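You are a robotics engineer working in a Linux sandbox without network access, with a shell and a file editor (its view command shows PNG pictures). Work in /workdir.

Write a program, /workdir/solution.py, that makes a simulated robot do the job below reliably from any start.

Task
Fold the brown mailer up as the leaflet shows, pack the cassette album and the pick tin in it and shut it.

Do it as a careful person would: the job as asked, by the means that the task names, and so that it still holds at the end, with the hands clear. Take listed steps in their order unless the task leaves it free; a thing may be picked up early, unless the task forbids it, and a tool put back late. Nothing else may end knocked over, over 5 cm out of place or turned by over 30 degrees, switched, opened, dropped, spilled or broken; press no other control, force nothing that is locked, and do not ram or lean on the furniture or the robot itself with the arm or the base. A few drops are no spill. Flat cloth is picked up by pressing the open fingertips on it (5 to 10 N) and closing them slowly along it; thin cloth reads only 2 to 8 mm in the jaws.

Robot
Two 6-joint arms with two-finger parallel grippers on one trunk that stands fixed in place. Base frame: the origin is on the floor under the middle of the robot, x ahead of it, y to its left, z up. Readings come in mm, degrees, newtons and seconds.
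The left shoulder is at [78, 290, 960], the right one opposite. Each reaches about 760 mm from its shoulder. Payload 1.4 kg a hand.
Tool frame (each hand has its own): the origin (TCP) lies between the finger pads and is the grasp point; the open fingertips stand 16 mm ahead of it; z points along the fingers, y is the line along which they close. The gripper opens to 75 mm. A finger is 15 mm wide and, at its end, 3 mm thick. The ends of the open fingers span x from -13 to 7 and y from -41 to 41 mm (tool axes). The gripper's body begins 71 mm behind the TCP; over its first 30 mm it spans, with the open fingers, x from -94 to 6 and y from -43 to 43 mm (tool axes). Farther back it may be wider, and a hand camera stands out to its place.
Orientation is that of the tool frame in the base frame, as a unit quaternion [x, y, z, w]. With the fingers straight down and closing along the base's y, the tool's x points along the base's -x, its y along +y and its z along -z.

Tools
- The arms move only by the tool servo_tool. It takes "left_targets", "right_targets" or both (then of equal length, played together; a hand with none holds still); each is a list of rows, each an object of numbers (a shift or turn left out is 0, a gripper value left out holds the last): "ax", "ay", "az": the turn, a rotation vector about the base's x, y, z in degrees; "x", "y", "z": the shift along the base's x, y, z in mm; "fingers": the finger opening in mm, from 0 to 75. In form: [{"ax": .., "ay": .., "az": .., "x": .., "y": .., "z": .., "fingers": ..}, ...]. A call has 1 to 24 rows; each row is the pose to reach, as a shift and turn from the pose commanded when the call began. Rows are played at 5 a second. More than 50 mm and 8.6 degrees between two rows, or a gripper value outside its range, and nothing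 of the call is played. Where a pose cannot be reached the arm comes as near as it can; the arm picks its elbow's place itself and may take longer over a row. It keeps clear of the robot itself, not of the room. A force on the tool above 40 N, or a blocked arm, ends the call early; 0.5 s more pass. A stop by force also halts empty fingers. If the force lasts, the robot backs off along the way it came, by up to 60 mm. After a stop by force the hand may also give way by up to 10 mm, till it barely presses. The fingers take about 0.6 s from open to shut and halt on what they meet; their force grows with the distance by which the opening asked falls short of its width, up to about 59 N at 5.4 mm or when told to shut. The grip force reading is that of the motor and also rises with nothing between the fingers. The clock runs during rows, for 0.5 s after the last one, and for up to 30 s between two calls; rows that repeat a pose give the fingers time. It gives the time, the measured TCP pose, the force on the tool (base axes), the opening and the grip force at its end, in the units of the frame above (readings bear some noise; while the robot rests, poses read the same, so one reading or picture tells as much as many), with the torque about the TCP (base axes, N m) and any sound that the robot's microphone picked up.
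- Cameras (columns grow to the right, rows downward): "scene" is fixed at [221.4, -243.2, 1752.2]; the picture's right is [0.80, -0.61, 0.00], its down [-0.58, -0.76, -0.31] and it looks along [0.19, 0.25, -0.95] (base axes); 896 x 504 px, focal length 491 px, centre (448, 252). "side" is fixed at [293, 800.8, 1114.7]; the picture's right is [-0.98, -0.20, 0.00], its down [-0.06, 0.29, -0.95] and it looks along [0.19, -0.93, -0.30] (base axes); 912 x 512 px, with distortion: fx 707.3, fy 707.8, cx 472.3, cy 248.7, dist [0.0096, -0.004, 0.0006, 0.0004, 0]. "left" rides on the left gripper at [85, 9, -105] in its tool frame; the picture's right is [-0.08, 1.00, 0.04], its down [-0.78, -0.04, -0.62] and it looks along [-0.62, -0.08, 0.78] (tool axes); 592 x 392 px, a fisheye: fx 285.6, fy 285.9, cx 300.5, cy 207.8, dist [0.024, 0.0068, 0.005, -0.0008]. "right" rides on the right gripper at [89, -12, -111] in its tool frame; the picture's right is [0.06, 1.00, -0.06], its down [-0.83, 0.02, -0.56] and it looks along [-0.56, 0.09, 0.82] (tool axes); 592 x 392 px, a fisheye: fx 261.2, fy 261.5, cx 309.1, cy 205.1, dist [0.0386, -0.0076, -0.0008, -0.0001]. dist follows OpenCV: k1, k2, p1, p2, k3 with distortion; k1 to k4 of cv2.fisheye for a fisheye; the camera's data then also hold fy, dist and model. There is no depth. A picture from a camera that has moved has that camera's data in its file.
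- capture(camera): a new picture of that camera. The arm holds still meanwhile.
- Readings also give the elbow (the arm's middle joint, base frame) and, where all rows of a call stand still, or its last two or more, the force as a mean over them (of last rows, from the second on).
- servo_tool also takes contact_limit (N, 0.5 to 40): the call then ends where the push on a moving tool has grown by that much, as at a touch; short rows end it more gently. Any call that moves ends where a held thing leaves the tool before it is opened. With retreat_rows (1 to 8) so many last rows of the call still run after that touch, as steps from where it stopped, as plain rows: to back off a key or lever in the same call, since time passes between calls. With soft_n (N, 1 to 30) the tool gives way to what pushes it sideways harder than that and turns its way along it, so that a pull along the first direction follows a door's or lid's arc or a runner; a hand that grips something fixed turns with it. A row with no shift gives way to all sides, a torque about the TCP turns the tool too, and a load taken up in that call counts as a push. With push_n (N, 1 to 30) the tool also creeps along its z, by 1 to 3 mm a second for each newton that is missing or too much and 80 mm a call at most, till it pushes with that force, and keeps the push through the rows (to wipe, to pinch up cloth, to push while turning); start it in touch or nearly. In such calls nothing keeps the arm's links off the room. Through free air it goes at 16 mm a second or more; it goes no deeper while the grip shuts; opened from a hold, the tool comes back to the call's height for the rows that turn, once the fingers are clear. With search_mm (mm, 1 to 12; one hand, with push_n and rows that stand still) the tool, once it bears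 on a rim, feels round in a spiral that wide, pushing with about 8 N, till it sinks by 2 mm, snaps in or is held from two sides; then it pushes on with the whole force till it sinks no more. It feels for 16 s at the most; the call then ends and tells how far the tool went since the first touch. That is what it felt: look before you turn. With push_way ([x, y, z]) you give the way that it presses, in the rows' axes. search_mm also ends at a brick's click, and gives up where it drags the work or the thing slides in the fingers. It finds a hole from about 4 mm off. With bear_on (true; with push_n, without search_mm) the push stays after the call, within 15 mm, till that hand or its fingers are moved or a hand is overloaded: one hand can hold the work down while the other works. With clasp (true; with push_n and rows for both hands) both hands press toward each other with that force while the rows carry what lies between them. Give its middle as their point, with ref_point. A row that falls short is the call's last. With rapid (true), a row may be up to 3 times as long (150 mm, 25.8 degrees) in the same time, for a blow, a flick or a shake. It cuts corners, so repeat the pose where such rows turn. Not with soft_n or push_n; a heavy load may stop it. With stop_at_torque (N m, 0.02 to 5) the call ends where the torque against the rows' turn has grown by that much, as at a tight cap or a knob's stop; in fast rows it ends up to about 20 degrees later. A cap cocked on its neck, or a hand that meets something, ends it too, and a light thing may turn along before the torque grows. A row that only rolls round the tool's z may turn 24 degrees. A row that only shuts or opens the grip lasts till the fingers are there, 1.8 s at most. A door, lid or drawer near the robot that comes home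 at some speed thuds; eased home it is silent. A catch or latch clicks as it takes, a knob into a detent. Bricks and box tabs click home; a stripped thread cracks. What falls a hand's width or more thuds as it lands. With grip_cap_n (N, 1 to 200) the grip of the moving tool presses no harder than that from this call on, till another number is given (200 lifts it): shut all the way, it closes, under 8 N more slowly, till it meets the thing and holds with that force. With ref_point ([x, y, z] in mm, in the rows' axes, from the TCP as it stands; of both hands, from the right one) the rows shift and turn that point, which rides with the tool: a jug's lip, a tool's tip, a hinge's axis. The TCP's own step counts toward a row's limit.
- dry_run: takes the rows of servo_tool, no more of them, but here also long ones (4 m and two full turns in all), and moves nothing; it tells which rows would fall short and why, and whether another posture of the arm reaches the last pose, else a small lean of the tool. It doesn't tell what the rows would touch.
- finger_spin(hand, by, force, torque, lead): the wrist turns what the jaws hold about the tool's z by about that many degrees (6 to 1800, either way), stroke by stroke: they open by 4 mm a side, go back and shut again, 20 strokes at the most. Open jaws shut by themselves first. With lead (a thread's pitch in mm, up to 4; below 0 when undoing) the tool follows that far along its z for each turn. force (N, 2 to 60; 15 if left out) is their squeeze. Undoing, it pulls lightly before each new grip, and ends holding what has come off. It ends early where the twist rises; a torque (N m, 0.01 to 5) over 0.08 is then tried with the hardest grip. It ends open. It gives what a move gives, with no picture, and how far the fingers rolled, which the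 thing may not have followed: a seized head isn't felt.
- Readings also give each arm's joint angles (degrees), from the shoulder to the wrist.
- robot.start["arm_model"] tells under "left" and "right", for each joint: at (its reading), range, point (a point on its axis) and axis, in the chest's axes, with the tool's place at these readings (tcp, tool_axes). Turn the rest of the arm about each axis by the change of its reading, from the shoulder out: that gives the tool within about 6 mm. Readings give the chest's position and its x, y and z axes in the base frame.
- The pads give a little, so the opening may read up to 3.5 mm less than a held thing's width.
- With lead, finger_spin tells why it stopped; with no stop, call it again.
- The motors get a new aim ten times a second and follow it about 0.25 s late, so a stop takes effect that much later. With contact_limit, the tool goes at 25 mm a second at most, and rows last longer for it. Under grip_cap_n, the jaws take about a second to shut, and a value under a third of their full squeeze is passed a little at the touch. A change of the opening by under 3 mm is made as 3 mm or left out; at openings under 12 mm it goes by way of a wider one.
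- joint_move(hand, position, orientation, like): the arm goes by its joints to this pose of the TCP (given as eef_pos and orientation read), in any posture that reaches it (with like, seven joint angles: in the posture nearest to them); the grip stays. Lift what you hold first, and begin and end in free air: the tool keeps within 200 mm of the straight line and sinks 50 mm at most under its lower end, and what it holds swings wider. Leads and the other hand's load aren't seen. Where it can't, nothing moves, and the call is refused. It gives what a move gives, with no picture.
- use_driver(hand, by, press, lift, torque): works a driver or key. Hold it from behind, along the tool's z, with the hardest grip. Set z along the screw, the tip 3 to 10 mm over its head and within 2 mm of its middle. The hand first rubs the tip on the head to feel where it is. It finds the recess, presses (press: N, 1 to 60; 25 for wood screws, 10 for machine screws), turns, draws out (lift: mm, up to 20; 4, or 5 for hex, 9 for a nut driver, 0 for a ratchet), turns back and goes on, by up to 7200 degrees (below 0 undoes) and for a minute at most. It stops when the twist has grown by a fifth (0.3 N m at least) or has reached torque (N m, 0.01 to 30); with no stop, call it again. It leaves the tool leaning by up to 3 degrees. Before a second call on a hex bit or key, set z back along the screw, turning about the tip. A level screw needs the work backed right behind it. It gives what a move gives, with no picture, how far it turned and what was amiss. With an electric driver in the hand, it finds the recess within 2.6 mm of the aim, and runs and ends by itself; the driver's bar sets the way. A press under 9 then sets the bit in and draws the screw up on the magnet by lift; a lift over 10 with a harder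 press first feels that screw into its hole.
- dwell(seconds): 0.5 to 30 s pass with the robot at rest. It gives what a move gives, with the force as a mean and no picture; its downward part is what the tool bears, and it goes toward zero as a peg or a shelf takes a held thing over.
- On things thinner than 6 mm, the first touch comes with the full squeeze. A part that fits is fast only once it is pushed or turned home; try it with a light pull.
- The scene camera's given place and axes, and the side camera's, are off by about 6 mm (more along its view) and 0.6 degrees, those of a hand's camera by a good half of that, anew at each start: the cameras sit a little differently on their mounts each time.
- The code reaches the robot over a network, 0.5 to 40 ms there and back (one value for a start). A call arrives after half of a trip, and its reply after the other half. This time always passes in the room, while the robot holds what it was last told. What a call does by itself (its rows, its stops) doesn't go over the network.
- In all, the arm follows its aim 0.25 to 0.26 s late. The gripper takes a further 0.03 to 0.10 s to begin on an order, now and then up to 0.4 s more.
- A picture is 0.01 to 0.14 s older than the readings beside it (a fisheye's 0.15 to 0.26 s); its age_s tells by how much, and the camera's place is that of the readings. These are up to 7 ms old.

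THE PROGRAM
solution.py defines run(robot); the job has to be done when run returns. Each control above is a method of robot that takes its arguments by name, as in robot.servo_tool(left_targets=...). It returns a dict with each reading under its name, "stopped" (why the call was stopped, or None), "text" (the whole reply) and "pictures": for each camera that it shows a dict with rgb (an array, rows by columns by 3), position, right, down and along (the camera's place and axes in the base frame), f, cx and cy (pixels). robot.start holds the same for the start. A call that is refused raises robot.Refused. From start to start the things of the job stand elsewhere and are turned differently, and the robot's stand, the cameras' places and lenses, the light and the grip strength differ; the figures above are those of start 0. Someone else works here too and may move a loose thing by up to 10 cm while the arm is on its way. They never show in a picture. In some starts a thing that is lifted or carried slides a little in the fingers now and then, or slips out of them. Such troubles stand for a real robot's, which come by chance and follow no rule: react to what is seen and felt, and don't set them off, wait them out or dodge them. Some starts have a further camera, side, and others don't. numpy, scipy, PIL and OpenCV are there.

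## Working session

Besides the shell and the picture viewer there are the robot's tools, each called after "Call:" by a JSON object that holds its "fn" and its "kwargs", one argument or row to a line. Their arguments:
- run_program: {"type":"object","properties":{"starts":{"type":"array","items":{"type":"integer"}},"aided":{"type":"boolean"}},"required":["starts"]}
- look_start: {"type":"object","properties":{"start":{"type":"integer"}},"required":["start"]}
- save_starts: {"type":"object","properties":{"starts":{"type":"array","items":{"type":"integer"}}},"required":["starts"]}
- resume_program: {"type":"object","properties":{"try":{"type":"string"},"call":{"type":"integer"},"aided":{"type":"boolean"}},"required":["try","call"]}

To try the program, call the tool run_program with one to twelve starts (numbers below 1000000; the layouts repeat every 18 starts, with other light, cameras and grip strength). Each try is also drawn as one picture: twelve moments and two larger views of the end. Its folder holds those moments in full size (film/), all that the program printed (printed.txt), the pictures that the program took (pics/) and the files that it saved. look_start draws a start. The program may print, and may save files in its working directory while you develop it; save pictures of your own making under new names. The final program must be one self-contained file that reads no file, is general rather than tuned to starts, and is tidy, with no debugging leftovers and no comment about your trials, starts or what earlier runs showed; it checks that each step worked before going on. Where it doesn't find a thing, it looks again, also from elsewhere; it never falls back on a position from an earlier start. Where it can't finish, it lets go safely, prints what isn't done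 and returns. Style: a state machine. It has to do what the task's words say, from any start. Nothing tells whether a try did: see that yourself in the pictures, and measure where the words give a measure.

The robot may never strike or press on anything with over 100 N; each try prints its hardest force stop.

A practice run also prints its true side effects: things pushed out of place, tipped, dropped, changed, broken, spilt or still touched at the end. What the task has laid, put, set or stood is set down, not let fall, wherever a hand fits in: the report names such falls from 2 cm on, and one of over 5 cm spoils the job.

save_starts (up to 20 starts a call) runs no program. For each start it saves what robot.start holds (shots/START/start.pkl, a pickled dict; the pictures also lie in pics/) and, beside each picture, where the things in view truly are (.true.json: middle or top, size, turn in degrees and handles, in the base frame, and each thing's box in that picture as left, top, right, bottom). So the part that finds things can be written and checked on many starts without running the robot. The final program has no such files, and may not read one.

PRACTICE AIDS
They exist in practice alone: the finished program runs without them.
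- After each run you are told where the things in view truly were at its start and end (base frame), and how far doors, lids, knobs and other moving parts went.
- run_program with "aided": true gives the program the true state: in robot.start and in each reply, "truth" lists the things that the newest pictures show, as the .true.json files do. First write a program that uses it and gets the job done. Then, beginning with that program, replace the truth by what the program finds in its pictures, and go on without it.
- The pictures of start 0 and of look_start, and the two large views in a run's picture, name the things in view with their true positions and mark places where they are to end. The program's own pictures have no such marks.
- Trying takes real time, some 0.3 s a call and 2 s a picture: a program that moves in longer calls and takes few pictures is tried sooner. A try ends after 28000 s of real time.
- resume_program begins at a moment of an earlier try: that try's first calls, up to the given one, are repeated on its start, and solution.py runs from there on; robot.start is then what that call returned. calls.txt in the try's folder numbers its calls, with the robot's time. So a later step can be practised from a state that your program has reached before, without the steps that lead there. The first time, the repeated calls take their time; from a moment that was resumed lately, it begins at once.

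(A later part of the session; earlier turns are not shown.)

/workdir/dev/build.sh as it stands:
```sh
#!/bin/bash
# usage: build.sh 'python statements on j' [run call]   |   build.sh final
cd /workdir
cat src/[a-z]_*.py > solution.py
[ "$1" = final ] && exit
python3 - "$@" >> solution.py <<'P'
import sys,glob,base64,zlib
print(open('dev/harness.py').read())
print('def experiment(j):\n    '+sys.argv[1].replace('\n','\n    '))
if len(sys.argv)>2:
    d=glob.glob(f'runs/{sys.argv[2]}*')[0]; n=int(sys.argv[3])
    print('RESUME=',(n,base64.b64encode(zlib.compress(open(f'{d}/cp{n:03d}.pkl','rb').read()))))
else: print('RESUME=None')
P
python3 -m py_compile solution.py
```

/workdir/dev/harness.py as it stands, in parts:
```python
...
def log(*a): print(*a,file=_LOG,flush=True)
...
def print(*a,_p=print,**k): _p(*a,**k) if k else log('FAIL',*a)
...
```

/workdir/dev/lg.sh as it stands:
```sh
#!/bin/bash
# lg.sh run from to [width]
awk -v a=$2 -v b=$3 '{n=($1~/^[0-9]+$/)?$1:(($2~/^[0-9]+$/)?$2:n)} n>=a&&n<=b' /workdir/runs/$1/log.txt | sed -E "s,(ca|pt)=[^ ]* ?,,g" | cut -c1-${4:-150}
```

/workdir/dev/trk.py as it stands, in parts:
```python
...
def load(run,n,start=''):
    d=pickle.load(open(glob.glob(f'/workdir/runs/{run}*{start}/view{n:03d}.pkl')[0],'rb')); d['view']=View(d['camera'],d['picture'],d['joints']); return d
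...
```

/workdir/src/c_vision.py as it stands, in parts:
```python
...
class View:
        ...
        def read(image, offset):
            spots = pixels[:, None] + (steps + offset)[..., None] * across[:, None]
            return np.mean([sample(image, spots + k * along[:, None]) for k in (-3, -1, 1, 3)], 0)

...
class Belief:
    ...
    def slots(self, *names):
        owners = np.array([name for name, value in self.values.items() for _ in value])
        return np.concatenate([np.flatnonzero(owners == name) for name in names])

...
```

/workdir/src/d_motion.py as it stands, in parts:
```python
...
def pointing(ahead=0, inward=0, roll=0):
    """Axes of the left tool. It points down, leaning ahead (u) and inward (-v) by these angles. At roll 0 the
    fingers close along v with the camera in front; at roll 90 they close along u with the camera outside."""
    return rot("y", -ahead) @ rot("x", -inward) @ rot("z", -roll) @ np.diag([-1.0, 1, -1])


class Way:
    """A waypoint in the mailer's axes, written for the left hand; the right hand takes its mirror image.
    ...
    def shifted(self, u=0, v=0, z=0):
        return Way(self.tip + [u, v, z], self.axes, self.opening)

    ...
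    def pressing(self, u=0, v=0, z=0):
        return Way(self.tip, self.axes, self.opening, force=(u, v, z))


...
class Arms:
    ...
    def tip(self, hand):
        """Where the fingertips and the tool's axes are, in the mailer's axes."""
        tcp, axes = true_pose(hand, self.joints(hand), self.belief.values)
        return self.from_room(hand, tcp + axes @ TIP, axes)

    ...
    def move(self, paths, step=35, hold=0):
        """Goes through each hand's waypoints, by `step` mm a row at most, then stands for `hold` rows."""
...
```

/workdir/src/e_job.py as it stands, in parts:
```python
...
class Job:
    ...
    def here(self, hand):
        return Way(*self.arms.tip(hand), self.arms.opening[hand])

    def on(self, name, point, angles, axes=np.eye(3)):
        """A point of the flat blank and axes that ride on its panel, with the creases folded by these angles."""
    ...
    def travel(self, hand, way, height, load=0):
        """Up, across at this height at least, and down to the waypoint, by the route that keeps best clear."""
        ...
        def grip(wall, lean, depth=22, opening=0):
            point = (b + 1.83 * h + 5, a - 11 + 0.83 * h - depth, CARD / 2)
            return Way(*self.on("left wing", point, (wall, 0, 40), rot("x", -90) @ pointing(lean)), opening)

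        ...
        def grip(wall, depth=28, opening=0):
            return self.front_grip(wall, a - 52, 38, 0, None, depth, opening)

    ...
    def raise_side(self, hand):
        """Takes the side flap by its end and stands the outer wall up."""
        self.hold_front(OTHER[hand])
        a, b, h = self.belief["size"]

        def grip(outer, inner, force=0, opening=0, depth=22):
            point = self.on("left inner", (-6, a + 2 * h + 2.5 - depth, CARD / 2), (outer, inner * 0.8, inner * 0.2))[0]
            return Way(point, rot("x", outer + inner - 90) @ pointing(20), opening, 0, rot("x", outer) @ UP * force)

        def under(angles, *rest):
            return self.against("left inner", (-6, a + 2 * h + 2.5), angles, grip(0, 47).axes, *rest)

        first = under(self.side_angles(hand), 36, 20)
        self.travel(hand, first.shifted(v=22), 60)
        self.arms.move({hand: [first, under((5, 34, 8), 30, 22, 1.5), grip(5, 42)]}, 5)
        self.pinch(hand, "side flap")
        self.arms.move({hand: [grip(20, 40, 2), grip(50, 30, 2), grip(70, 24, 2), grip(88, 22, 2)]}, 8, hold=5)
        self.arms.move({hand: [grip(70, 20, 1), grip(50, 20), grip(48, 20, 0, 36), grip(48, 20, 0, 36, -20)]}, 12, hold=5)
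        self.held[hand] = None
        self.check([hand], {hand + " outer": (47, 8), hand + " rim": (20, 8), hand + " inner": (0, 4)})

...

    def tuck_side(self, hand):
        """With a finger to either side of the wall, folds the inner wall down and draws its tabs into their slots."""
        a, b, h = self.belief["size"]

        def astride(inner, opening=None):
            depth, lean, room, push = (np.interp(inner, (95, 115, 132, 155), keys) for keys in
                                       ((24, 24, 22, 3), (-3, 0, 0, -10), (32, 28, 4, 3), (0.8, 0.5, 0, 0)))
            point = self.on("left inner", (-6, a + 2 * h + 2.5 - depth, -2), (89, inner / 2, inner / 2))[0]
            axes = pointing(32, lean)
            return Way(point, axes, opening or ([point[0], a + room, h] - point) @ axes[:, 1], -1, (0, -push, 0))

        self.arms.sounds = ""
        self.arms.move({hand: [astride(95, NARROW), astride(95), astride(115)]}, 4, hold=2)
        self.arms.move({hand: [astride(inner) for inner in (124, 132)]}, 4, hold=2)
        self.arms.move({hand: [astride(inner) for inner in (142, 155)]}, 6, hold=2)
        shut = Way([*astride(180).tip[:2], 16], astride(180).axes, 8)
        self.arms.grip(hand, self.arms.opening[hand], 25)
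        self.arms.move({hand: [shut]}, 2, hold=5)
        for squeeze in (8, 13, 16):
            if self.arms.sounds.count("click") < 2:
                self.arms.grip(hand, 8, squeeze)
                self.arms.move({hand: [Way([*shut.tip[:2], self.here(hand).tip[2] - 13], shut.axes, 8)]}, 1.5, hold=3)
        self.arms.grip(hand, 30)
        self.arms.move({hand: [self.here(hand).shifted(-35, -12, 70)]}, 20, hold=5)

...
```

```bash
cd /workdir && ls runs | tail -16; for r in runs/085_* runs/086_*; do echo "== $r"; python3 - $r <<'P'
import sys,pickle,glob,re
d=sys.argv[1]
L=open(d+'/log.txt').read().split('\n')
i=[k for k,l in enumerate(L) if 'STATE LOCK_SIDE' in l]
if i:
    n=int(L[i[0]].split()[0])
    cp=pickle.load(open(f'{d}/cp{n:03d}.pkl','rb'))
    print('size',cp[2][0]['size'].round(1))
    for l in L[i[0]+1:i[0]+22]:
        w=l.split()
        if not w or not w[0].isdigit(): continue
        try: T=pickle.load(open(f'{d}/cp{int(w[0]):03d}.pkl','rb'))[3]
        except: continue
        if w[1] in('roll_side','tuck_side','AID'): print(w[0],w[1][:4],*[f"{T[k]['now']:.0f}" for k in('F','B','rfe','rbe','row','rwt','riw')],end=' | ')
        if w[1]=='AID': break
    print()
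P
done
```

```text
082_start0
083_start0
085_start1
085_start10
085_start11
085_start5
086_start12
086_start14
086_start16
086_start17
086_start2
086_start4
086_start5
086_start7
086_start8
087_start5
== runs/085_start1
size [91.5 58.8 61.6]
172 roll 89 67 90 98 90 48 43 | 181 tuck 85 67 89 88 81 65 42 | 182 tuck 85 67 91 91 90 77 42 | 183 tuck 86 67 90 90 90 97 51 | 185 tuck 86 67 90 90 90 70 110 | 187 tuck 86 67 90 90 90 80 101 | 189 tuck 88 67 90 90 90 80 99 | 196 AID 88 87 90 90 90 80 99 | 
== runs/085_start10
size [99.6 53.6 58.1]
184 roll 88 64 90 99 90 52 36 | 193 tuck 86 64 88 88 80 72 36 | 194 tuck 86 64 90 89 89 80 38 | 195 tuck 84 64 93 90 90 89 60 | 197 tuck 84 64 90 90 90 70 110 | 199 tuck 84 64 90 90 90 80 100 | 201 tuck 88 64 90 90 90 79 100 | 208 AID 88 64 90 90 90 79 100 | 
== runs/085_start11
size [93.3 55.9 55.3]
235 roll 89 67 90 99 90 48 40 | 244 tuck 86 68 88 88 78 69 43 | 245 tuck 86 68 90 90 90 76 43 | 246 tuck 85 68 90 90 90 92 56 | 248 tuck 85 68 90 90 90 73 107 | 250 tuck 85 68 90 90 90 80 101 | 252 tuck 88 68 90 90 90 80 100 | 259 AID 88 88 90 90 90 80 100 | 
== runs/085_start5
== runs/086_start12
size [93.7 60.6 62.5]
205 roll 88 64 90 98 90 47 40 | 214 tuck 84 64 90 88 81 66 41 | 215 tuck 84 64 90 90 90 76 43 | 216 tuck 85 64 90 90 90 91 59 | 218 tuck 85 64 90 90 90 75 106 | 220 tuck 85 64 90 90 90 80 101 | 222 tuck 88 64 90 90 90 79 100 | 229 AID 88 87 90 90 90 79 100 | 
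== runs/086_start14
size [102.5  59.7  60.1]
181 roll 88 62 90 97 90 43 47 | 190 tuck 86 62 88 88 80 53 57 | 191 tuck 86 62 90 90 90 63 61 | 192 tuck 85 62 90 90 90 90 61 | 194 tuck 85 62 90 90 90 70 110 | 196 tuck 85 62 90 90 90 79 102 | 198 tuck 85 62 90 90 90 79 100 | 205 AID 85 62 90 90 90 79 100 | 
== runs/086_start16
size [98.5 61.9 60.1]
189 roll 89 68 90 98 90 44 46 | 198 tuck 85 68 88 89 83 54 54 | 199 tuck 85 68 90 90 90 63 57 | 200 tuck 85 68 90 90 90 92 58 | 202 tuck 85 68 90 90 90 72 108 | 204 tuck 85 68 90 90 90 80 100 | 206 tuck 88 68 90 90 90 80 100 | 213 AID 88 68 90 90 90 80 100 | 
== runs/086_start17
size [94.1 61.5 62.1]
186 roll 89 64 92 97 90 42 50 | 195 tuck 86 64 88 88 81 56 57 | 196 tuck 86 64 90 90 90 64 61 | 197 tuck 86 64 90 90 90 91 60 | 199 tuck 86 64 90 90 90 70 110 | 201 tuck 86 64 90 90 90 80 100 | 203 tuck 88 64 90 90 90 80 99 | 210 AID 88 64 90 90 90 80 99 | 
== runs/086_start2
size [96.4 59.2 55.9]
216 roll 88 63 90 97 90 39 51 | 225 tuck 88 63 88 89 82 48 59 | 226 tuck 88 63 90 90 90 56 64 | 227 tuck 84 63 90 90 90 79 70 | 229 tuck 84 63 90 90 90 70 110 | 231 tuck 84 63 90 90 90 74 107 | 233 tuck 84 63 90 90 90 73 106 | 240 AID 84 63 90 90 90 73 106 | 
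== runs/086_start4
size [101.4  57.5  60.9]
193 roll 89 66 90 99 90 51 36 | 202 tuck 85 66 88 88 81 72 36 | 203 tuck 85 66 90 90 90 82 35 | 204 tuck 85 66 90 90 90 93 55 | 206 tuck 85 66 90 90 90 70 110 | 208 tuck 85 66 90 90 90 80 101 | 210 tuck 88 66 90 90 90 80 100 | 217 AID 88 66 90 90 90 80 100 | 
== runs/086_start5
size [97.4 64.9 55.3]
204 roll 88 64 93 95 91 28 60 | 213 tuck 86 65 88 89 82 37 71 | 214 tuck 86 65 90 90 90 39 82 | 215 tuck 85 65 90 90 90 39 111 | 217 tuck 85 65 90 90 91 57 122 | 219 tuck 85 65 90 90 90 60 119 | 221 tuck 85 65 86 88 52 32 69 | 228 AID 85 79 85 88 52 31 69 | 
== runs/086_start7
size [100.4  56.4  60.6]
189 roll 88 61 90 98 90 49 45 | 198 tuck 85 61 95 88 76 62 53 | 199 tuck 85 61 90 90 90 70 55 | 200 tuck 85 61 90 90 90 92 60 | 202 tuck 85 61 90 90 90 70 110 | 204 tuck 85 61 90 90 90 80 101 | 206 tuck 88 61 90 90 90 79 100 | 213 AID 88 88 90 90 90 79 100 | 
== runs/086_start8
size [99.3 56.2 60. ]
219 roll 89 64 90 99 90 50 36 | 228 tuck 87 64 88 88 79 74 36 | 229 tuck 87 64 90 90 90 84 34 | 230 tuck 86 64 90 90 90 98 50 | 232 tuck 86 64 90 90 90 74 107 | 234 tuck 86 64 90 90 90 80 100 | 236 tuck 88 64 90 90 90 80 99 | 243 AID 88 64 90 90 90 80 99 | 
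```

```bash
cd /workdir && dev/lg.sh 086_start5 196 228 170; echo; dev/lg.sh 087_start5 0 999 170; echo; dev/lg.sh 086_start16 185 213 170; ls runs/087_start5
```

```text
196 raise_side r(-5 174 35) g2 e(1 -4 3) F(-2 -4 0)  riw=7 rwt=26 row=13
198 raise_side r(-4 85 90) g2 e(2 -2 -1) F(-2 5 -6)  bm=[422,-7,750]-91/2 riw=1 rbe=93 rwt=17 row=90 rfe=90 low=2
199 raise_side r(-3 162 116) g36 e(3 -2 1) F(0 0 -1)  bm=[420,-9,748]-92/1 rbe=88 rwt=16 row=46 rfe=85 low=1
202 AID (-0.0 0.1 0.0) [104] 
202 STATE LOCK_SIDE right t=356
203 travel r(-5 171 62) g2 e(0 0 0) F(0 -1 1)  bm=[420,-9,748]-92/0
204 roll_side r(-10 69 64) g2 e(-4 2 1) F(-4 3 7)  bm=[420,-7,747]-92/0 riw=60 rbe=95 rwt=28 row=91 rfe=93
205 let_go l(-64 47 28) g3 e(1 -1 1) F(-4 2 3)  bm=[421,-7,747]-92/0 row=90 rfe=92 B=65
207 let_go l(-63 80 73) g32 e(3 0 1) F(0 0 -1)  rfe=90
208 travel l(56 99 78) g35 e(2 1 1) F(-1 0 1)  rwt=29
209 hold_ear l(34 95 38) g35 e(-2 -2 -2) F(2 -1 -1)  
211 hold_ear l(18 109 19) g2 e(-6 2 -4) F(0 0 5)  bm=[420,-8,747]-90/0 riw=55 rbe=90 rwt=37 row=88 rlw=-2 rfe=89 F=86 lbe=70
212 hold_ear l(22 108 23) g2 e(2 -1 1) F(0 0 0)  rwt=35 row=89 rlw=11 lbe=71
213 tuck_side r(-3 91 54) g59 e(3 -5 2) F(0 0 3)  bm=[420,-10,747]-90/0 riw=71 rbe=89 rwt=37 row=82 rfe=88 lbe=70
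214 tuck_side r(-1 84 47) g33 e(5 0 4) F(-2 3 4)  riw=82 rbe=90 rwt=39 row=90 rfe=90
215 tuck_side r(-1 88 25) g36 e(6 2 6) F(0 3 4)  riw=111 F=85
217 tuck_side r(-5 95 21) g13 e(2 -3 5) F(-1 2 7)  bm=[419,-4,747]-91/0 riw=122 rwt=57 row=91 lbe=72
219 tuck_side r(-4 95 14) g14 e(3 -2 6) F(-4 2 15)  riw=119 rwt=60 row=90
221 tuck_side r(-38 81 82) g30 e(2 -2 3) F(1 0 -1)  bm=[401,3,751]-102/2 riw=69 rbe=88 rwt=32 row=52 rfe=86 lwt=1 low=2 lbe=82
222 let_go l(22 102 26) g2 e(1 -3 2) F(0 0 0)  bm=[402,1,752]-103/2
224 let_go l(-21 116 80) g32 e(-1 -1 0) F(1 -1 0)  bm=[402,1,747]-103/0 rwt=31 rfe=85 low=1
225 travel l(0 201 110) g60 e(0 1 0) F(-2 0 0)  B=79
228 AID (0.2 0.3 0.4) [88] 
228 STATE LOCK_SIDE right t=408

221 experiment r(-3 96 8) g15 e(4 -1 8) F(-5 3 20)  bm=[419,-4,747]-91/0 riw=119 rbe=90 rwt=60 row=90 rlw=11 rfe=90 B=65 L=-1 F=85 lfe=87 low=1 lbe=72 l=[744,-56,878]-91/
223 experiment r(-2 96 4) g16 e(5 -1 9) F(-5 3 23)  bm=[419,-3,747]-91/0 rwt=61
225 experiment r(-2 96 2) g15 e(5 -1 11) F(-7 4 29)  bm=[420,-3,747]-91/0 riw=118
227 snap ('left', 'right') 
END bm=[420,-3,747]-91/0 riw=118 rbe=90 rwt=61 row=90 rlw=11 rfe=90 B=65 L=-1 F=85 lfe=87 low=1 lbe=72 l=[744,-56,878]-91/0

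187 AID (0.1 0.5 0.5) [131] 
187 STATE LOCK_SIDE right t=339
188 travel r(-6 177 70) g2 e(0 0 -2) F(0 0 1)  
189 roll_side r(-11 65 68) g2 e(-5 2 -1) F(-3 2 5)  riw=46 rwt=44 row=90 rbe=98 rfe=90
190 let_go l(-61 47 33) g3 e(1 -1 2) F(-1 0 1)  
192 let_go l(-60 82 76) g32 e(1 0 0) F(1 -1 0)  riw=47
193 travel l(52 98 80) g35 e(2 0 1) F(-1 0 1)  bm=[415,-8,735]-90/0 rbe=97
194 hold_ear l(32 99 38) g35 e(-2 0 -1) F(0 0 1)  
196 hold_ear l(18 110 21) g2 e(-5 2 -3) F(-1 1 8)  bm=[414,-8,735]-89/0 riw=46 lbe=71 rwt=46 rbe=90 F=85 rlw=-2
197 hold_ear l(22 110 26) g2 e(3 0 2) F(0 0 0)  bm=[415,-8,735]-89/0 riw=44
198 tuck_side r(-2 89 58) g64 e(4 -6 3) F(-1 0 3)  bm=[416,-8,735]-88/0 riw=54 rwt=54 row=83 rbe=89 rfe=88 rlw=10
199 tuck_side r(-1 82 49) g37 e(5 -2 5) F(-1 1 3)  bm=[416,-9,735]-88/0 riw=57 rwt=63 row=90 rbe=90 rfe=90
200 tuck_side r(-1 86 25) g40 e(7 0 5) F(-1 2 4)  riw=58 rwt=92
202 tuck_side r(-1 96 23) g14 e(6 -3 7) F(-3 2 11)  bm=[416,-4,735]-89/0 riw=108 lbe=72 rwt=72
   !! 204 {'heard': 'click, click'}
204 tuck_side r(-1 96 15) g15 e(6 -3 7) F(-3 2 16)  riw=100 rwt=80
206 tuck_side r(-38 84 82) g30 e(2 -2 2) F(0 0 -1)  bm=[415,-5,735]-89/0 F=88
207 let_go l(23 112 26) g2 e(1 1 1) F(0 0 0)  bm=[416,-5,736]-89/0
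209 let_go l(-20 125 81) g32 e(-1 -1 1) F(1 0 -1)  bm=[416,-5,735]-89/0
210 travel l(1 200 110) g60 e(1 0 0) F(-2 0 0)  
213 AID (1.1 0.7 0.2) [100] 
213 STATE HOOK_SIDE left t=390
calls.txt
cp221.pkl
cp223.pkl
cp225.pkl
cp227.pkl
film
film.png
log.txt
pics
printed.txt
solution.py
view226.pkl
view227.pkl
```

```bash
cd /workdir && dev/lg.sh 086_start5 183 196 150 && cp src/e_job.py /tmp/e_job_086.py && python3 - <<'P'
from dev.ed import *
rep('''        self.arms.move({hand: [grip(20, 40, 2), grip(50, 30, 2), grip(70, 24, 2), grip(88, 22, 2)]}, 8, hold=5)
        self.arms.move({hand: [grip(70, 20, 1), grip(50, 20), grip(48, 20, 0, 36), grip(48, 20, 0, 36, -20)]}, 12, hold=5)
''','''        self.arms.move({hand: [grip(6, inner).pressing(v=-inner / 18) for inner in (60, 80, 100, 115)]}, 8, hold=5)
        self.arms.move({hand: [grip(20, 70, 2), grip(50, 52, 2), grip(70, 40, 2), grip(88, 26, 2)]}, 8, hold=5)
        self.arms.move({hand: [grip(70, 35, 1), grip(50, 48), grip(48, 48, 0, 36), grip(48, 48, 0, 36, -20)]}, 12, hold=5)
''')
P
dev/build.sh 'j.raise_side("right"); j.lock_side("right")' 086_start5 192
```

```text
185 AID (0.7 -0.3 -0.4) [123] 
186 hook r(-3 203 1) g30 e(-3 0 -1) F(0 0 8)  
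187 hook r(-3 197 1) g30 e(-3 2 1) F(-2 5 6)  
188 hook r(-2 193 2) g30 e(-2 -3 1) F(-1 5 7)  
190 hook r(1 171 48) g30 e(1 3 0) F(0 5 1)  bm=[421,-6,747]-91/0 riw=15 rwt=36 row=1
191 hook r(1 204 47) g30 e(1 -4 -2) F(1 0 -1)  riw=0 rwt=14 row=0
194 AID (0.1 -0.4 -0.3) [148] 
194 STATE RAISE_SIDE right t=339
195 travel r(-6 205 17) g36 e(0 0 -2) F(0 0 1)  
196 raise_side r(-5 174 35) g2 e(1 -4 3) F(-2 -4 0)  riw=7 rwt=26 row=13Traceback (most recent call last):
  File "<stdin>", line 6, in <module>
FileNotFoundError: [Errno 2] No such file or directory: 'runs/086_start5/cp192.pkl'
```

```bash
cd /workdir && dev/build.sh 'j.raise_side("right"); j.lock_side("right")' 086_start5 194
```

```text
(no output)
```

Call:
{"fn": "resume_program", "kwargs": {
  "try": "086_start5",
  "call": 194,
  "aided": true
}}

```text
start 5: the program ran to its end; ended at 408 s after 32 calls; force stops 1, the hardest at 46 N; side effects: order right front ear is still touched; order left back ear is still touched; order right side is still touched; order right inner is still touched; picture: runs/088_start5/film.png
truly, at the start (base frame, mm): brown mailer middle [297.0, -27.0, 747.0], turned -103.0 degrees; cassette album middle [426.0, 261.0, 780.0], turned -85.0 degrees; brown mailer inside top [301.0, -28.0, 749.0], turned -103.0 degrees; pick tin middle [357.0, -467.0, 754.0], turned -48.0 degrees; brown mailer right inner wall middle [256.0, -207.0, 747.0], turned to 0.0 degrees (shut 90.0, open 0.0); brown mailer right back ear middle [358.0, -166.0, 747.0], turned to 0.0 degrees (shut 90.0, open 0.0); brown mailer right wall top middle [263.0, -178.0, 747.0], turned to 0.0 degrees (shut 90.0, open 0.0); brown mailer right outer wall middle [269.0, -148.0, 747.0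], turned to 0.0 degrees (shut 90.0, open 0.0); brown mailer right lid wing middle [452.0, -170.0, 747.0], turned to 0.0 degrees (shut 90.0, open 0.0); brown mailer right front ear middle [182.0, -126.0, 747.0], turned to -0.0 degrees (shut 90.0, open 0.0); brown mailer back wall middle [386.0, -47.0, 747.0], turned to -0.0 degrees (shut 90.0, open 0.0); brown mailer left inner wall middle [337.0, 154.0, 747.0], turned to 0.0 degrees (shut 90.0, open 0.0); brown mailer lid middle [474.0, -66.0, 747.0], turned to -0.0 degrees (shut 90.0, open 0.0); brown mailer left wall top middle [330.0, 125.0, 747.0], turned to 0.0 degrees (shut 90.0, open 0.0); brown mailer front wall middle [207.0, -7.0, 747.0], turned to 0.0 degrees (shut 90.0, open 0.0); brown mailer left front ear middle [235.0, 113.0, 747.0], turned to -0.0 degrees (shut 90.0, open 0.0)
truly, at the end (base frame, mm): brown mailer middle [422.0, 18.0, 750.0], turned -96.0 degrees; cassette album middle [421.0, 353.0, 780.0], turned -1.0 degrees; brown mailer inside top [427.0, 17.0, 751.0], turned -96.0 degrees; pick tin middle [357.0, -467.0, 754.0], turned -48.0 degrees; brown mailer right inner wall middle [407.0, -132.0, 780.0], turned to 18.3 degrees (shut 90.0, open 0.0); brown mailer right wall top middle [407.0, -134.0, 751.0], turned to 77.9 degrees (shut 90.0, open 0.0); brown mailer left back ear middle [469.0, 112.0, 778.0], turned to 79.6 degrees (shut 90.0, open 0.0); brown mailer right outer wall middle [410.0, -106.0, 747.0], turned to 1.4 degrees (shut 90.0, open 0.0); brown mailer left outer wall middle [435.0, 142.0, 753.0], turned to 0.5 degrees (shut 90.0, open 0.0); brown mailer right front ear middle [361.0, -93.0, 775.0], turned to 41.5 degrees (shut 90.0, open 0.0); brown mailer left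 front ear middle [392.0, 117.0, 781.0], turned to 86.8 degrees (shut 90.0, open 0.0); brown mailer left wall top middle [438.0, 172.0, 754.0], turned to 0.1 degrees (shut 90.0, open 0.0); brown mailer right back ear middle [449.0, -82.0, 773.0], turned to 85.8 degrees (shut 90.0, open 0.0); brown mailer left inner wall middle [441.0, 202.0, 755.0], turned to 0.0 degrees (shut 90.0, open 0.0); brown mailer left lid wing middle [499.0, 114.0, 870.0], turned to 0.1 degrees (shut 90.0, open 0.0); brown mailer back wall middle [487.0, 11.0, 777.0], turned to 90.0 degrees (shut 90.0, open 0.0)
truly, parts that move: brown mailer right inner wall turns from 90 (shut) to 0 (open) degrees: 0 at the start, -2.9 to 29.8 on the way, 18.3 at the end; brown mailer right back ear turns from 90 (shut) to 0 (open) degrees: 0 at the start, -16.9 to 155.2 on the way, 85.8 at the end; brown mailer right wall top turns from 90 (shut) to 0 (open) degrees: 0 at the start, 0 to 99.9 on the way, 77.9 at the end; brown mailer right outer wall turns from 90 (shut) to 0 (open) degrees: 0 at the start, 0 to 90.6 on the way, 1.4 at the end; brown mailer right lid wing turns from 90 (shut) to 0 (open) degrees: 0 at the start, 0 to 63.7 on the way, 23.6 at the end; brown mailer right front ear turns from 90 (shut) to 0 (open) degrees: -0 at the start, -33.5 to 151.7 on the way, 41.5 at the end; brown mailer back wall turns from 90 (shut) to 0 (open) degrees: -0 at the start, -0 to 142.3 on the way, 90 at the end; brown mailer left inner wall turns from 90 (shut) to 0 (open) degrees: 0 at the start, 0 to 0 on the way, 0 at the end
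```

```bash
cd /workdir && cat dev/last.sh; dev/lg.sh $(ls runs | tail -1) 0 999 150
```

```text
#!/bin/bash
cd /workdir; d=$(ls -d runs/* | tail -1); echo $d; cut -c1-${1:-200} $d/log.txt; ls $d/pics 2>/dev/null | grep png | sed 's/.png//' | tr '\n' ' '
195 travel r(-7 205 16) g36 e(-1 0 -2) F(0 0 1)  bm=[421,-6,747]-91/0 rbe=88 rwt=14 rlw=31 rfe=85 B=64 L=-1 F=88 lfe=87 lbe=85 l=[744,-56,878]-91/0
196 raise_side r(-3 175 35) g2 e(3 -2 4) F(0 -3 0)  bm=[421,-5,747]-91/0 riw=7 rwt=27 row=12
198 raise_side r(-1 130 40) g2 e(5 -6 2) F(-1 6 0)  bm=[422,-4,747]-90/0 riw=8 rwt=100 row=13
199 raise_side r(-5 81 87) g2 e(1 -4 -2) F(-2 5 -7)  bm=[422,-5,749]-91/1 riw=-3 rbe=94 rwt=26 row=90 rfe=90 F=89
200 raise_side r(-3 126 122) g36 e(3 -2 2) F(0 0 -1)  bm=[420,-6,747]-92/0 riw=0 rbe=88 rwt=42 row=45 rfe=85 B=65 F=88
203 AID (0.8 -0.2 0.7) [102] 
204 travel r(-5 160 74) g2 e(1 0 0) F(0 0 1)  
205 roll_side r(-8 62 66) g2 e(-2 -5 3) F(-5 2 9)  riw=30 rbe=109 rwt=51 row=91 rfe=93 B=66
206 let_go l(-67 44 29) g3 e(1 -2 2) F(-2 1 2)  B=67
208 let_go l(-64 77 74) g32 e(3 -2 2) F(0 0 -1)  riw=27 rbe=112 rwt=55 row=90 rfe=91 B=68
209 travel l(55 98 77) g35 e(1 1 0) F(-1 0 1)  riw=24 rbe=114 rwt=58 rfe=90 F=86
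210 hold_ear l(34 96 39) g35 e(-2 -2 0) F(2 -1 -1)  riw=23 rwt=59
212 hold_ear l(19 108 21) g2 e(-5 1 -1) F(-5 2 13)  bm=[419,-6,748]-90/1 riw=17 rbe=89 rwt=79 row=84 rlw=22 rfe=89 F=85 low=1 lbe=70
213 hold_ear l(23 109 26) g2 e(3 1 2) F(-1 0 0)  bm=[420,-6,748]-90/0 riw=18 rwt=78 row=79 rlw=24 rfe=88
214 tuck_side r(-6 97 53) g60 e(0 1 0) F(0 0 1)  bm=[419,-5,748]-90/0 rbe=88 rwt=80 row=58 rlw=23 rfe=85
   !! 215 stopped in row 6 (right hand): the held thing left the tool; the commanded pose is now the
215 tuck_side r(-1 107 49) g34 e(5 22 6) F(0 0 2)  bm=[422,0,747]-90/0 riw=11 rwt=71 row=50 rlw=14 lbe=71
216 tuck_side r(-7 108 26) g38 e(1 21 6) F(-2 7 9)  bm=[423,10,749]-93/1 rbe=87 rwt=92 row=26 rlw=24 rfe=76 low=0 lbe=76
218 tuck_side r(-15 121 16) g7 e(-8 24 0) F(0 4 2)  bm=[422,18,750]-96/1 riw=12 rbe=86 rwt=89 row=8 rfe=45 B=90 lbe=80
220 tuck_side r(-15 123 5) g7 e(-8 26 2) F(-3 6 10)  riw=14 rwt=92 row=1 rfe=42
222 tuck_side r(-15 126 1) g8 e(-8 29 9) F(-8 3 33)  bm=[422,18,750]-96/2 row=2
224 tuck_side r(-16 126 -1) g8 e(-9 29 11) F(-9 4 35)  
   !! 225 stopped in row 1 (right hand): the force on the tool passed its limit at 46 N (the reading
File "solution.py", line 742, in grip | File "solution.py", line 768, in play | <run_path>.Failed: a move was stopped: stopped in row 1 (right hand): 
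226 snap ('scene',) bm=[422,18,750]-96/1 riw=18 rwt=78 row=1
END bm=[422,18,750]-96/1 riw=18 rbe=86 rwt=78 row=1 rlw=24 rfe=42 B=90 L=-1 F=85 lfe=87 lbe=80 l=[744,-56,878]-91/0
```

```bash
cd /workdir && python3 - <<'P'
from dev.ed import *
sub('roll_side','''
    def astride_side(self, bend, opening=None):
        """One fingertip against the upright outer wall, the other on the inner wall, which is bent from it by this angle."""
        a, b, h = self.belief["size"]
        depth, ahead, inward = (np.interp(bend, (60, 92, 115, 132, 155), keys) for keys in
                                ((24, 24, 24, 22, 3), (15, 28, 32, 32, 32), (54, 36, 18, 0, -10)))
        rim, axes = min(0.65 * bend, 78), pointing(ahead, inward)
        point = self.on("left inner", (-6, a + 2 * h + 2.5 - depth, -2), (89, rim, bend - rim))[0]
        span = max((a + 3 - point[1]) / axes[1, 1], ([point[0], a + 3, h] - point) @ axes[:, 1])
        return Way(point, axes, opening or span, -1)

    def roll_side(self, hand):
        """Pushes the side flap over the ears till its inner wall is level."""
        upright = self.astride_side(60)
        self.travel(hand, upright.shifted(v=78, z=-14), 100)
        self.arms.move({hand: [upright.shifted(v=32, z=-14), upright.shifted(v=15, z=-4), upright,
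                               self.astride_side(76), self.astride_side(92).pressing(z=-2)]}, 8, hold=2)
''')
sub('tuck_side','''
    def tuck_side(self, hand):
        """Folds the inner wall down and draws its tabs into their slots."""
        self.arms.sounds = ""
        self.arms.move({hand: [self.astride_side(bend) for bend in (104, 115)]}, 4, hold=2)
        self.arms.move({hand: [self.astride_side(bend) for bend in (124, 132)]}, 4, hold=2)
        self.arms.move({hand: [self.astride_side(bend) for bend in (142, 155)]}, 6, hold=2)
        shut = self.astride_side(180)
        self.arms.grip(hand, self.arms.opening[hand], 25)
        self.arms.move({hand: [Way([*shut.tip[:2], 16], shut.axes, 8)]}, 2, hold=5)
        for squeeze in (8, 13):
            if self.arms.sounds.count("click") < 2 and self.arms.grip(hand, 8, squeeze) > 10:
                self.arms.move({hand: [Way([*shut.tip[:2], self.here(hand).tip[2] - 13], shut.axes, 8)]}, 1.5, hold=3)
        self.arms.grip(hand, 30)
        self.arms.move({hand: [self.here(hand).shifted(-35, -12, 70)]}, 20, hold=5)
''')
P
dev/build.sh 'j.raise_side("right"); j.lock_side("right")' 086_start5 194
```

```text
(no output)
```

Call:
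{"fn": "resume_program", "kwargs": {
  "try": "086_start5",
  "call": 194,
  "aided": true
}}

```text
start 5: the program ran to its end; ended at 410 s after 35 calls; force stops 0; side effects: none; picture: runs/089_start5/film.png
truly, at the start (base frame, mm): brown mailer middle [297.0, -27.0, 747.0], turned -103.0 degrees; cassette album middle [426.0, 261.0, 780.0], turned -85.0 degrees; brown mailer inside top [301.0, -28.0, 749.0], turned -103.0 degrees; pick tin middle [357.0, -467.0, 754.0], turned -48.0 degrees; brown mailer right inner wall middle [256.0, -207.0, 747.0], turned to 0.0 degrees (shut 90.0, open 0.0); brown mailer right back ear middle [358.0, -166.0, 747.0], turned to 0.0 degrees (shut 90.0, open 0.0); brown mailer right wall top middle [263.0, -178.0, 747.0], turned to 0.0 degrees (shut 90.0, open 0.0); brown mailer right outer wall middle [269.0, -148.0, 747.0], turned to 0.0 degrees (shut 90.0, open 0.0); brown mailer right lid wing middle [452.0, -170.0, 747.0], turned to 0.0 degrees (shut 90.0, open 0.0); brown mailer right front ear middle [182.0, -126.0, 747.0], turned to -0.0 degrees (shut 90.0, open 0.0); brown mailer back wall middle [386.0, -47.0, 747.0], turned to -0.0 degrees (shut 90.0, open 0.0); brown mailer left inner wall middle [337.0, 154.0, 747.0], turned to 0.0 degrees (shut 90.0, open 0.0); brown mailer lid middle [474.0, -66.0, 747.0], turned to -0.0 degrees (shut 90.0, open 0.0); brown mailer left wall top middle [330.0, 125.0, 747.0], turned to 0.0 degrees (shut 90.0, open 0.0); brown mailer front wall middle [207.0, -7.0, 747.0], turned to 0.0 degrees (shut 90.0, open 0.0); brown mailer left front ear middle [235.0, 113.0, 747.0], turned to -0.0 degrees (shut 90.0, open 0.0)
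truly, at the end (base frame, mm): brown mailer middle [418.0, 0.0, 747.0], turned -94.0 degrees; cassette album middle [421.0, 353.0, 780.0], turned -1.0 degrees; brown mailer inside top [423.0, 0.0, 749.0], turned -94.0 degrees; pick tin middle [357.0, -467.0, 754.0], turned -48.0 degrees; brown mailer right wall top middle [412.0, -94.0, 802.0], turned to 80.5 degrees (shut 90.0, open 0.0); brown mailer right front ear middle [375.0, -92.0, 774.0], turned to 89.5 degrees (shut 90.0, open 0.0); brown mailer right inner wall middle [412.0, -90.0, 776.0], turned to 98.6 degrees (shut 90.0, open 0.0); brown mailer right outer wall middle [412.0, -98.0, 774.0], turned to 89.5 degrees (shut 90.0, open 0.0); brown mailer right back ear middle [449.0, -97.0, 774.0], turned to 89.5 degrees (shut 90.0, open 0.0); brown mailer front wall middle [353.0, 4.0, 774.0], turned to 87.7 degrees (shut 90.0, open 0.0); brown mailer right lid wing middle [479.0, -110.0, 866.0], turned to 9.8 degrees (shut 90.0, open 0.0); brown mailer left lid wing middle [495.0, 101.0, 865.0], turned to 0.1 degrees (shut 90.0, open 0.0); brown mailer left inner wall middle [430.0, 185.0, 748.0], turned to -0.0 degrees (shut 90.0, open 0.0); brown mailer left wall top middle [428.0, 155.0, 747.0], turned to 0.1 degrees (shut 90.0, open 0.0); brown mailer lid middle [489.0, -4.0, 864.0], turned to -1.4 degrees (shut 90.0, open 0.0); brown mailer left outer wall middle [426.0, 125.0, 747.0], turned to 0.3 degrees (shut 90.0, open 0.0)
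truly, parts that move: brown mailer right inner wall turns from 90 (shut) to 0 (open) degrees: 0 at the start, -3 to 110 on the way, 98.6 at the end; brown mailer right back ear turns from 90 (shut) to 0 (open) degrees: 0 at the start, 0 to 111.5 on the way, 89.5 at the end; brown mailer right wall top turns from 90 (shut) to 0 (open) degrees: 0 at the start, 0 to 99.4 on the way, 80.5 at the end; brown mailer right outer wall turns from 90 (shut) to 0 (open) degrees: 0 at the start, 0 to 91.5 on the way, 89.5 at the end; brown mailer right lid wing turns from 90 (shut) to 0 (open) degrees: 0 at the start, -3 to 31.1 on the way, 9.8 at the end; brown mailer right front ear turns from 90 (shut) to 0 (open) degrees: -0 at the start, -0 to 116.9 on the way, 89.5 at the end; brown mailer back wall turns from 90 (shut) to 0 (open) degrees: -0 at the start, -0 to 67.5 on the way, 67.5 at the end; brown mailer left inner wall turns from 90 (shut) to 0 (open) degrees: 0 at the start, 0 to 0 on the way, -0 at the end
```

```bash
cd /workdir && dev/lg.sh $(ls runs | tail -1) 198 999 150
```

```text
198 raise_side r(-2 131 41) g2 e(4 -6 2) F(-1 6 1)  bm=[422,-4,747]-90/0 rwt=99 row=13
199 raise_side r(-5 81 88) g2 e(1 -4 -2) F(-2 5 -7)  bm=[422,-5,749]-91/1 riw=-3 rbe=94 rwt=26 row=90 rfe=90 F=89 low=1
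200 raise_side r(-4 126 122) g36 e(2 -1 2) F(0 0 -1)  bm=[420,-6,747]-92/0 riw=0 rbe=88 rwt=42 row=45 rfe=85 B=65 F=88
203 AID (0.8 -0.2 0.7) [99] 
204 travel r(0 166 47) g48 e(1 1 0) F(0 -1 1)  
205 roll_side r(-4 81 54) g44 e(-4 -2 2) F(-2 10 12)  bm=[420,-5,747]-92/0 riw=30 rbe=109 rwt=49 row=92 rfe=117 B=66
206 let_go l(-66 46 29) g3 e(1 0 1) F(-1 3 4)  bm=[421,-3,747]-91/0 riw=27 rwt=51 row=91 rfe=114 B=67
208 let_go l(-61 77 75) g32 e(4 -1 2) F(0 0 -1)  bm=[423,0,747]-92/0 riw=20 rbe=110 rwt=57 row=90 rfe=91 low=0
209 travel l(55 99 76) g35 e(1 1 0) F(0 0 1)  riw=19 rwt=58 rfe=90 F=86
210 hold_ear l(36 97 41) g35 e(-1 -1 1) F(2 -1 0)  riw=18 rbe=111
212 hold_ear l(19 110 20) g2 e(-5 3 -2) F(-2 2 11)  bm=[421,-3,747]-91/0 riw=14 rbe=90 rwt=74 row=86 rlw=-3 rfe=89 B=68 lbe=72
213 hold_ear l(23 110 25) g2 e(2 0 2) F(0 1 0)  rbe=89 rwt=73 rlw=10
214 tuck_side r(-2 77 49) g38 e(1 -6 3) F(-1 0 0)  bm=[419,0,747]-93/0 riw=17 rbe=90 rwt=85 row=90 rfe=90 lbe=74
215 tuck_side r(-1 77 46) g32 e(5 -7 4) F(-1 1 2)  riw=23 rwt=94
216 tuck_side r(-3 83 23) g32 e(4 -4 3) F(0 1 3)  bm=[418,1,747]-93/0 riw=57 rwt=98
218 tuck_side r(-2 90 21) g15 e(5 -7 5) F(-4 1 9)  bm=[418,2,747]-93/0 riw=106 rbe=92 rwt=69 rfe=92
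   !! 220 {'heard': 'click, click'}
220 tuck_side r(-1 92 13) g13 e(6 -6 5) F(-2 1 11)  bm=[419,2,747]-93/0 riw=100 rbe=90 rwt=80 rfe=90
222 tuck_side r(-38 80 81) g30 e(2 -3 2) F(0 0 -1)  bm=[417,1,747]-94/0 riw=99 F=88
223 let_go l(24 110 27) g2 e(1 0 1) F(-1 0 0)  bm=[418,0,748]-94/0
225 let_go l(-17 122 81) g32 e(1 -2 1) F(1 0 0)  bm=[418,0,747]-94/0
226 travel l(1 200 112) g60 e(1 0 2) F(-1 0 0)  
229 AID (0.4 0.3 0.1) [62] 
END bm=[418,0,747]-94/0 riw=99 rbe=90 rwt=80 row=90 rlw=10 rfe=90 B=68 L=-1 F=88 lfe=87 lbe=74 l=[744,-56,878]-91/0
```

```bash
cd /workdir && python3 - <<'P'
from dev.ed import *
rep("self.astride_side(76), self.astride_side(92).pressing(z=-2)]}, 8, hold=2)","self.astride_side(76), self.astride_side(90).shifted(v=4).pressing(z=-2)]}, 8, hold=2)")
rep('''hand + " rim": (20, 8), hand + " inner": (0, 4)})''','''hand + " rim": (42, 8), hand + " inner": (0, 4)})''')
P
dev/build.sh 'j.run()'
```

```text
(no output)
```

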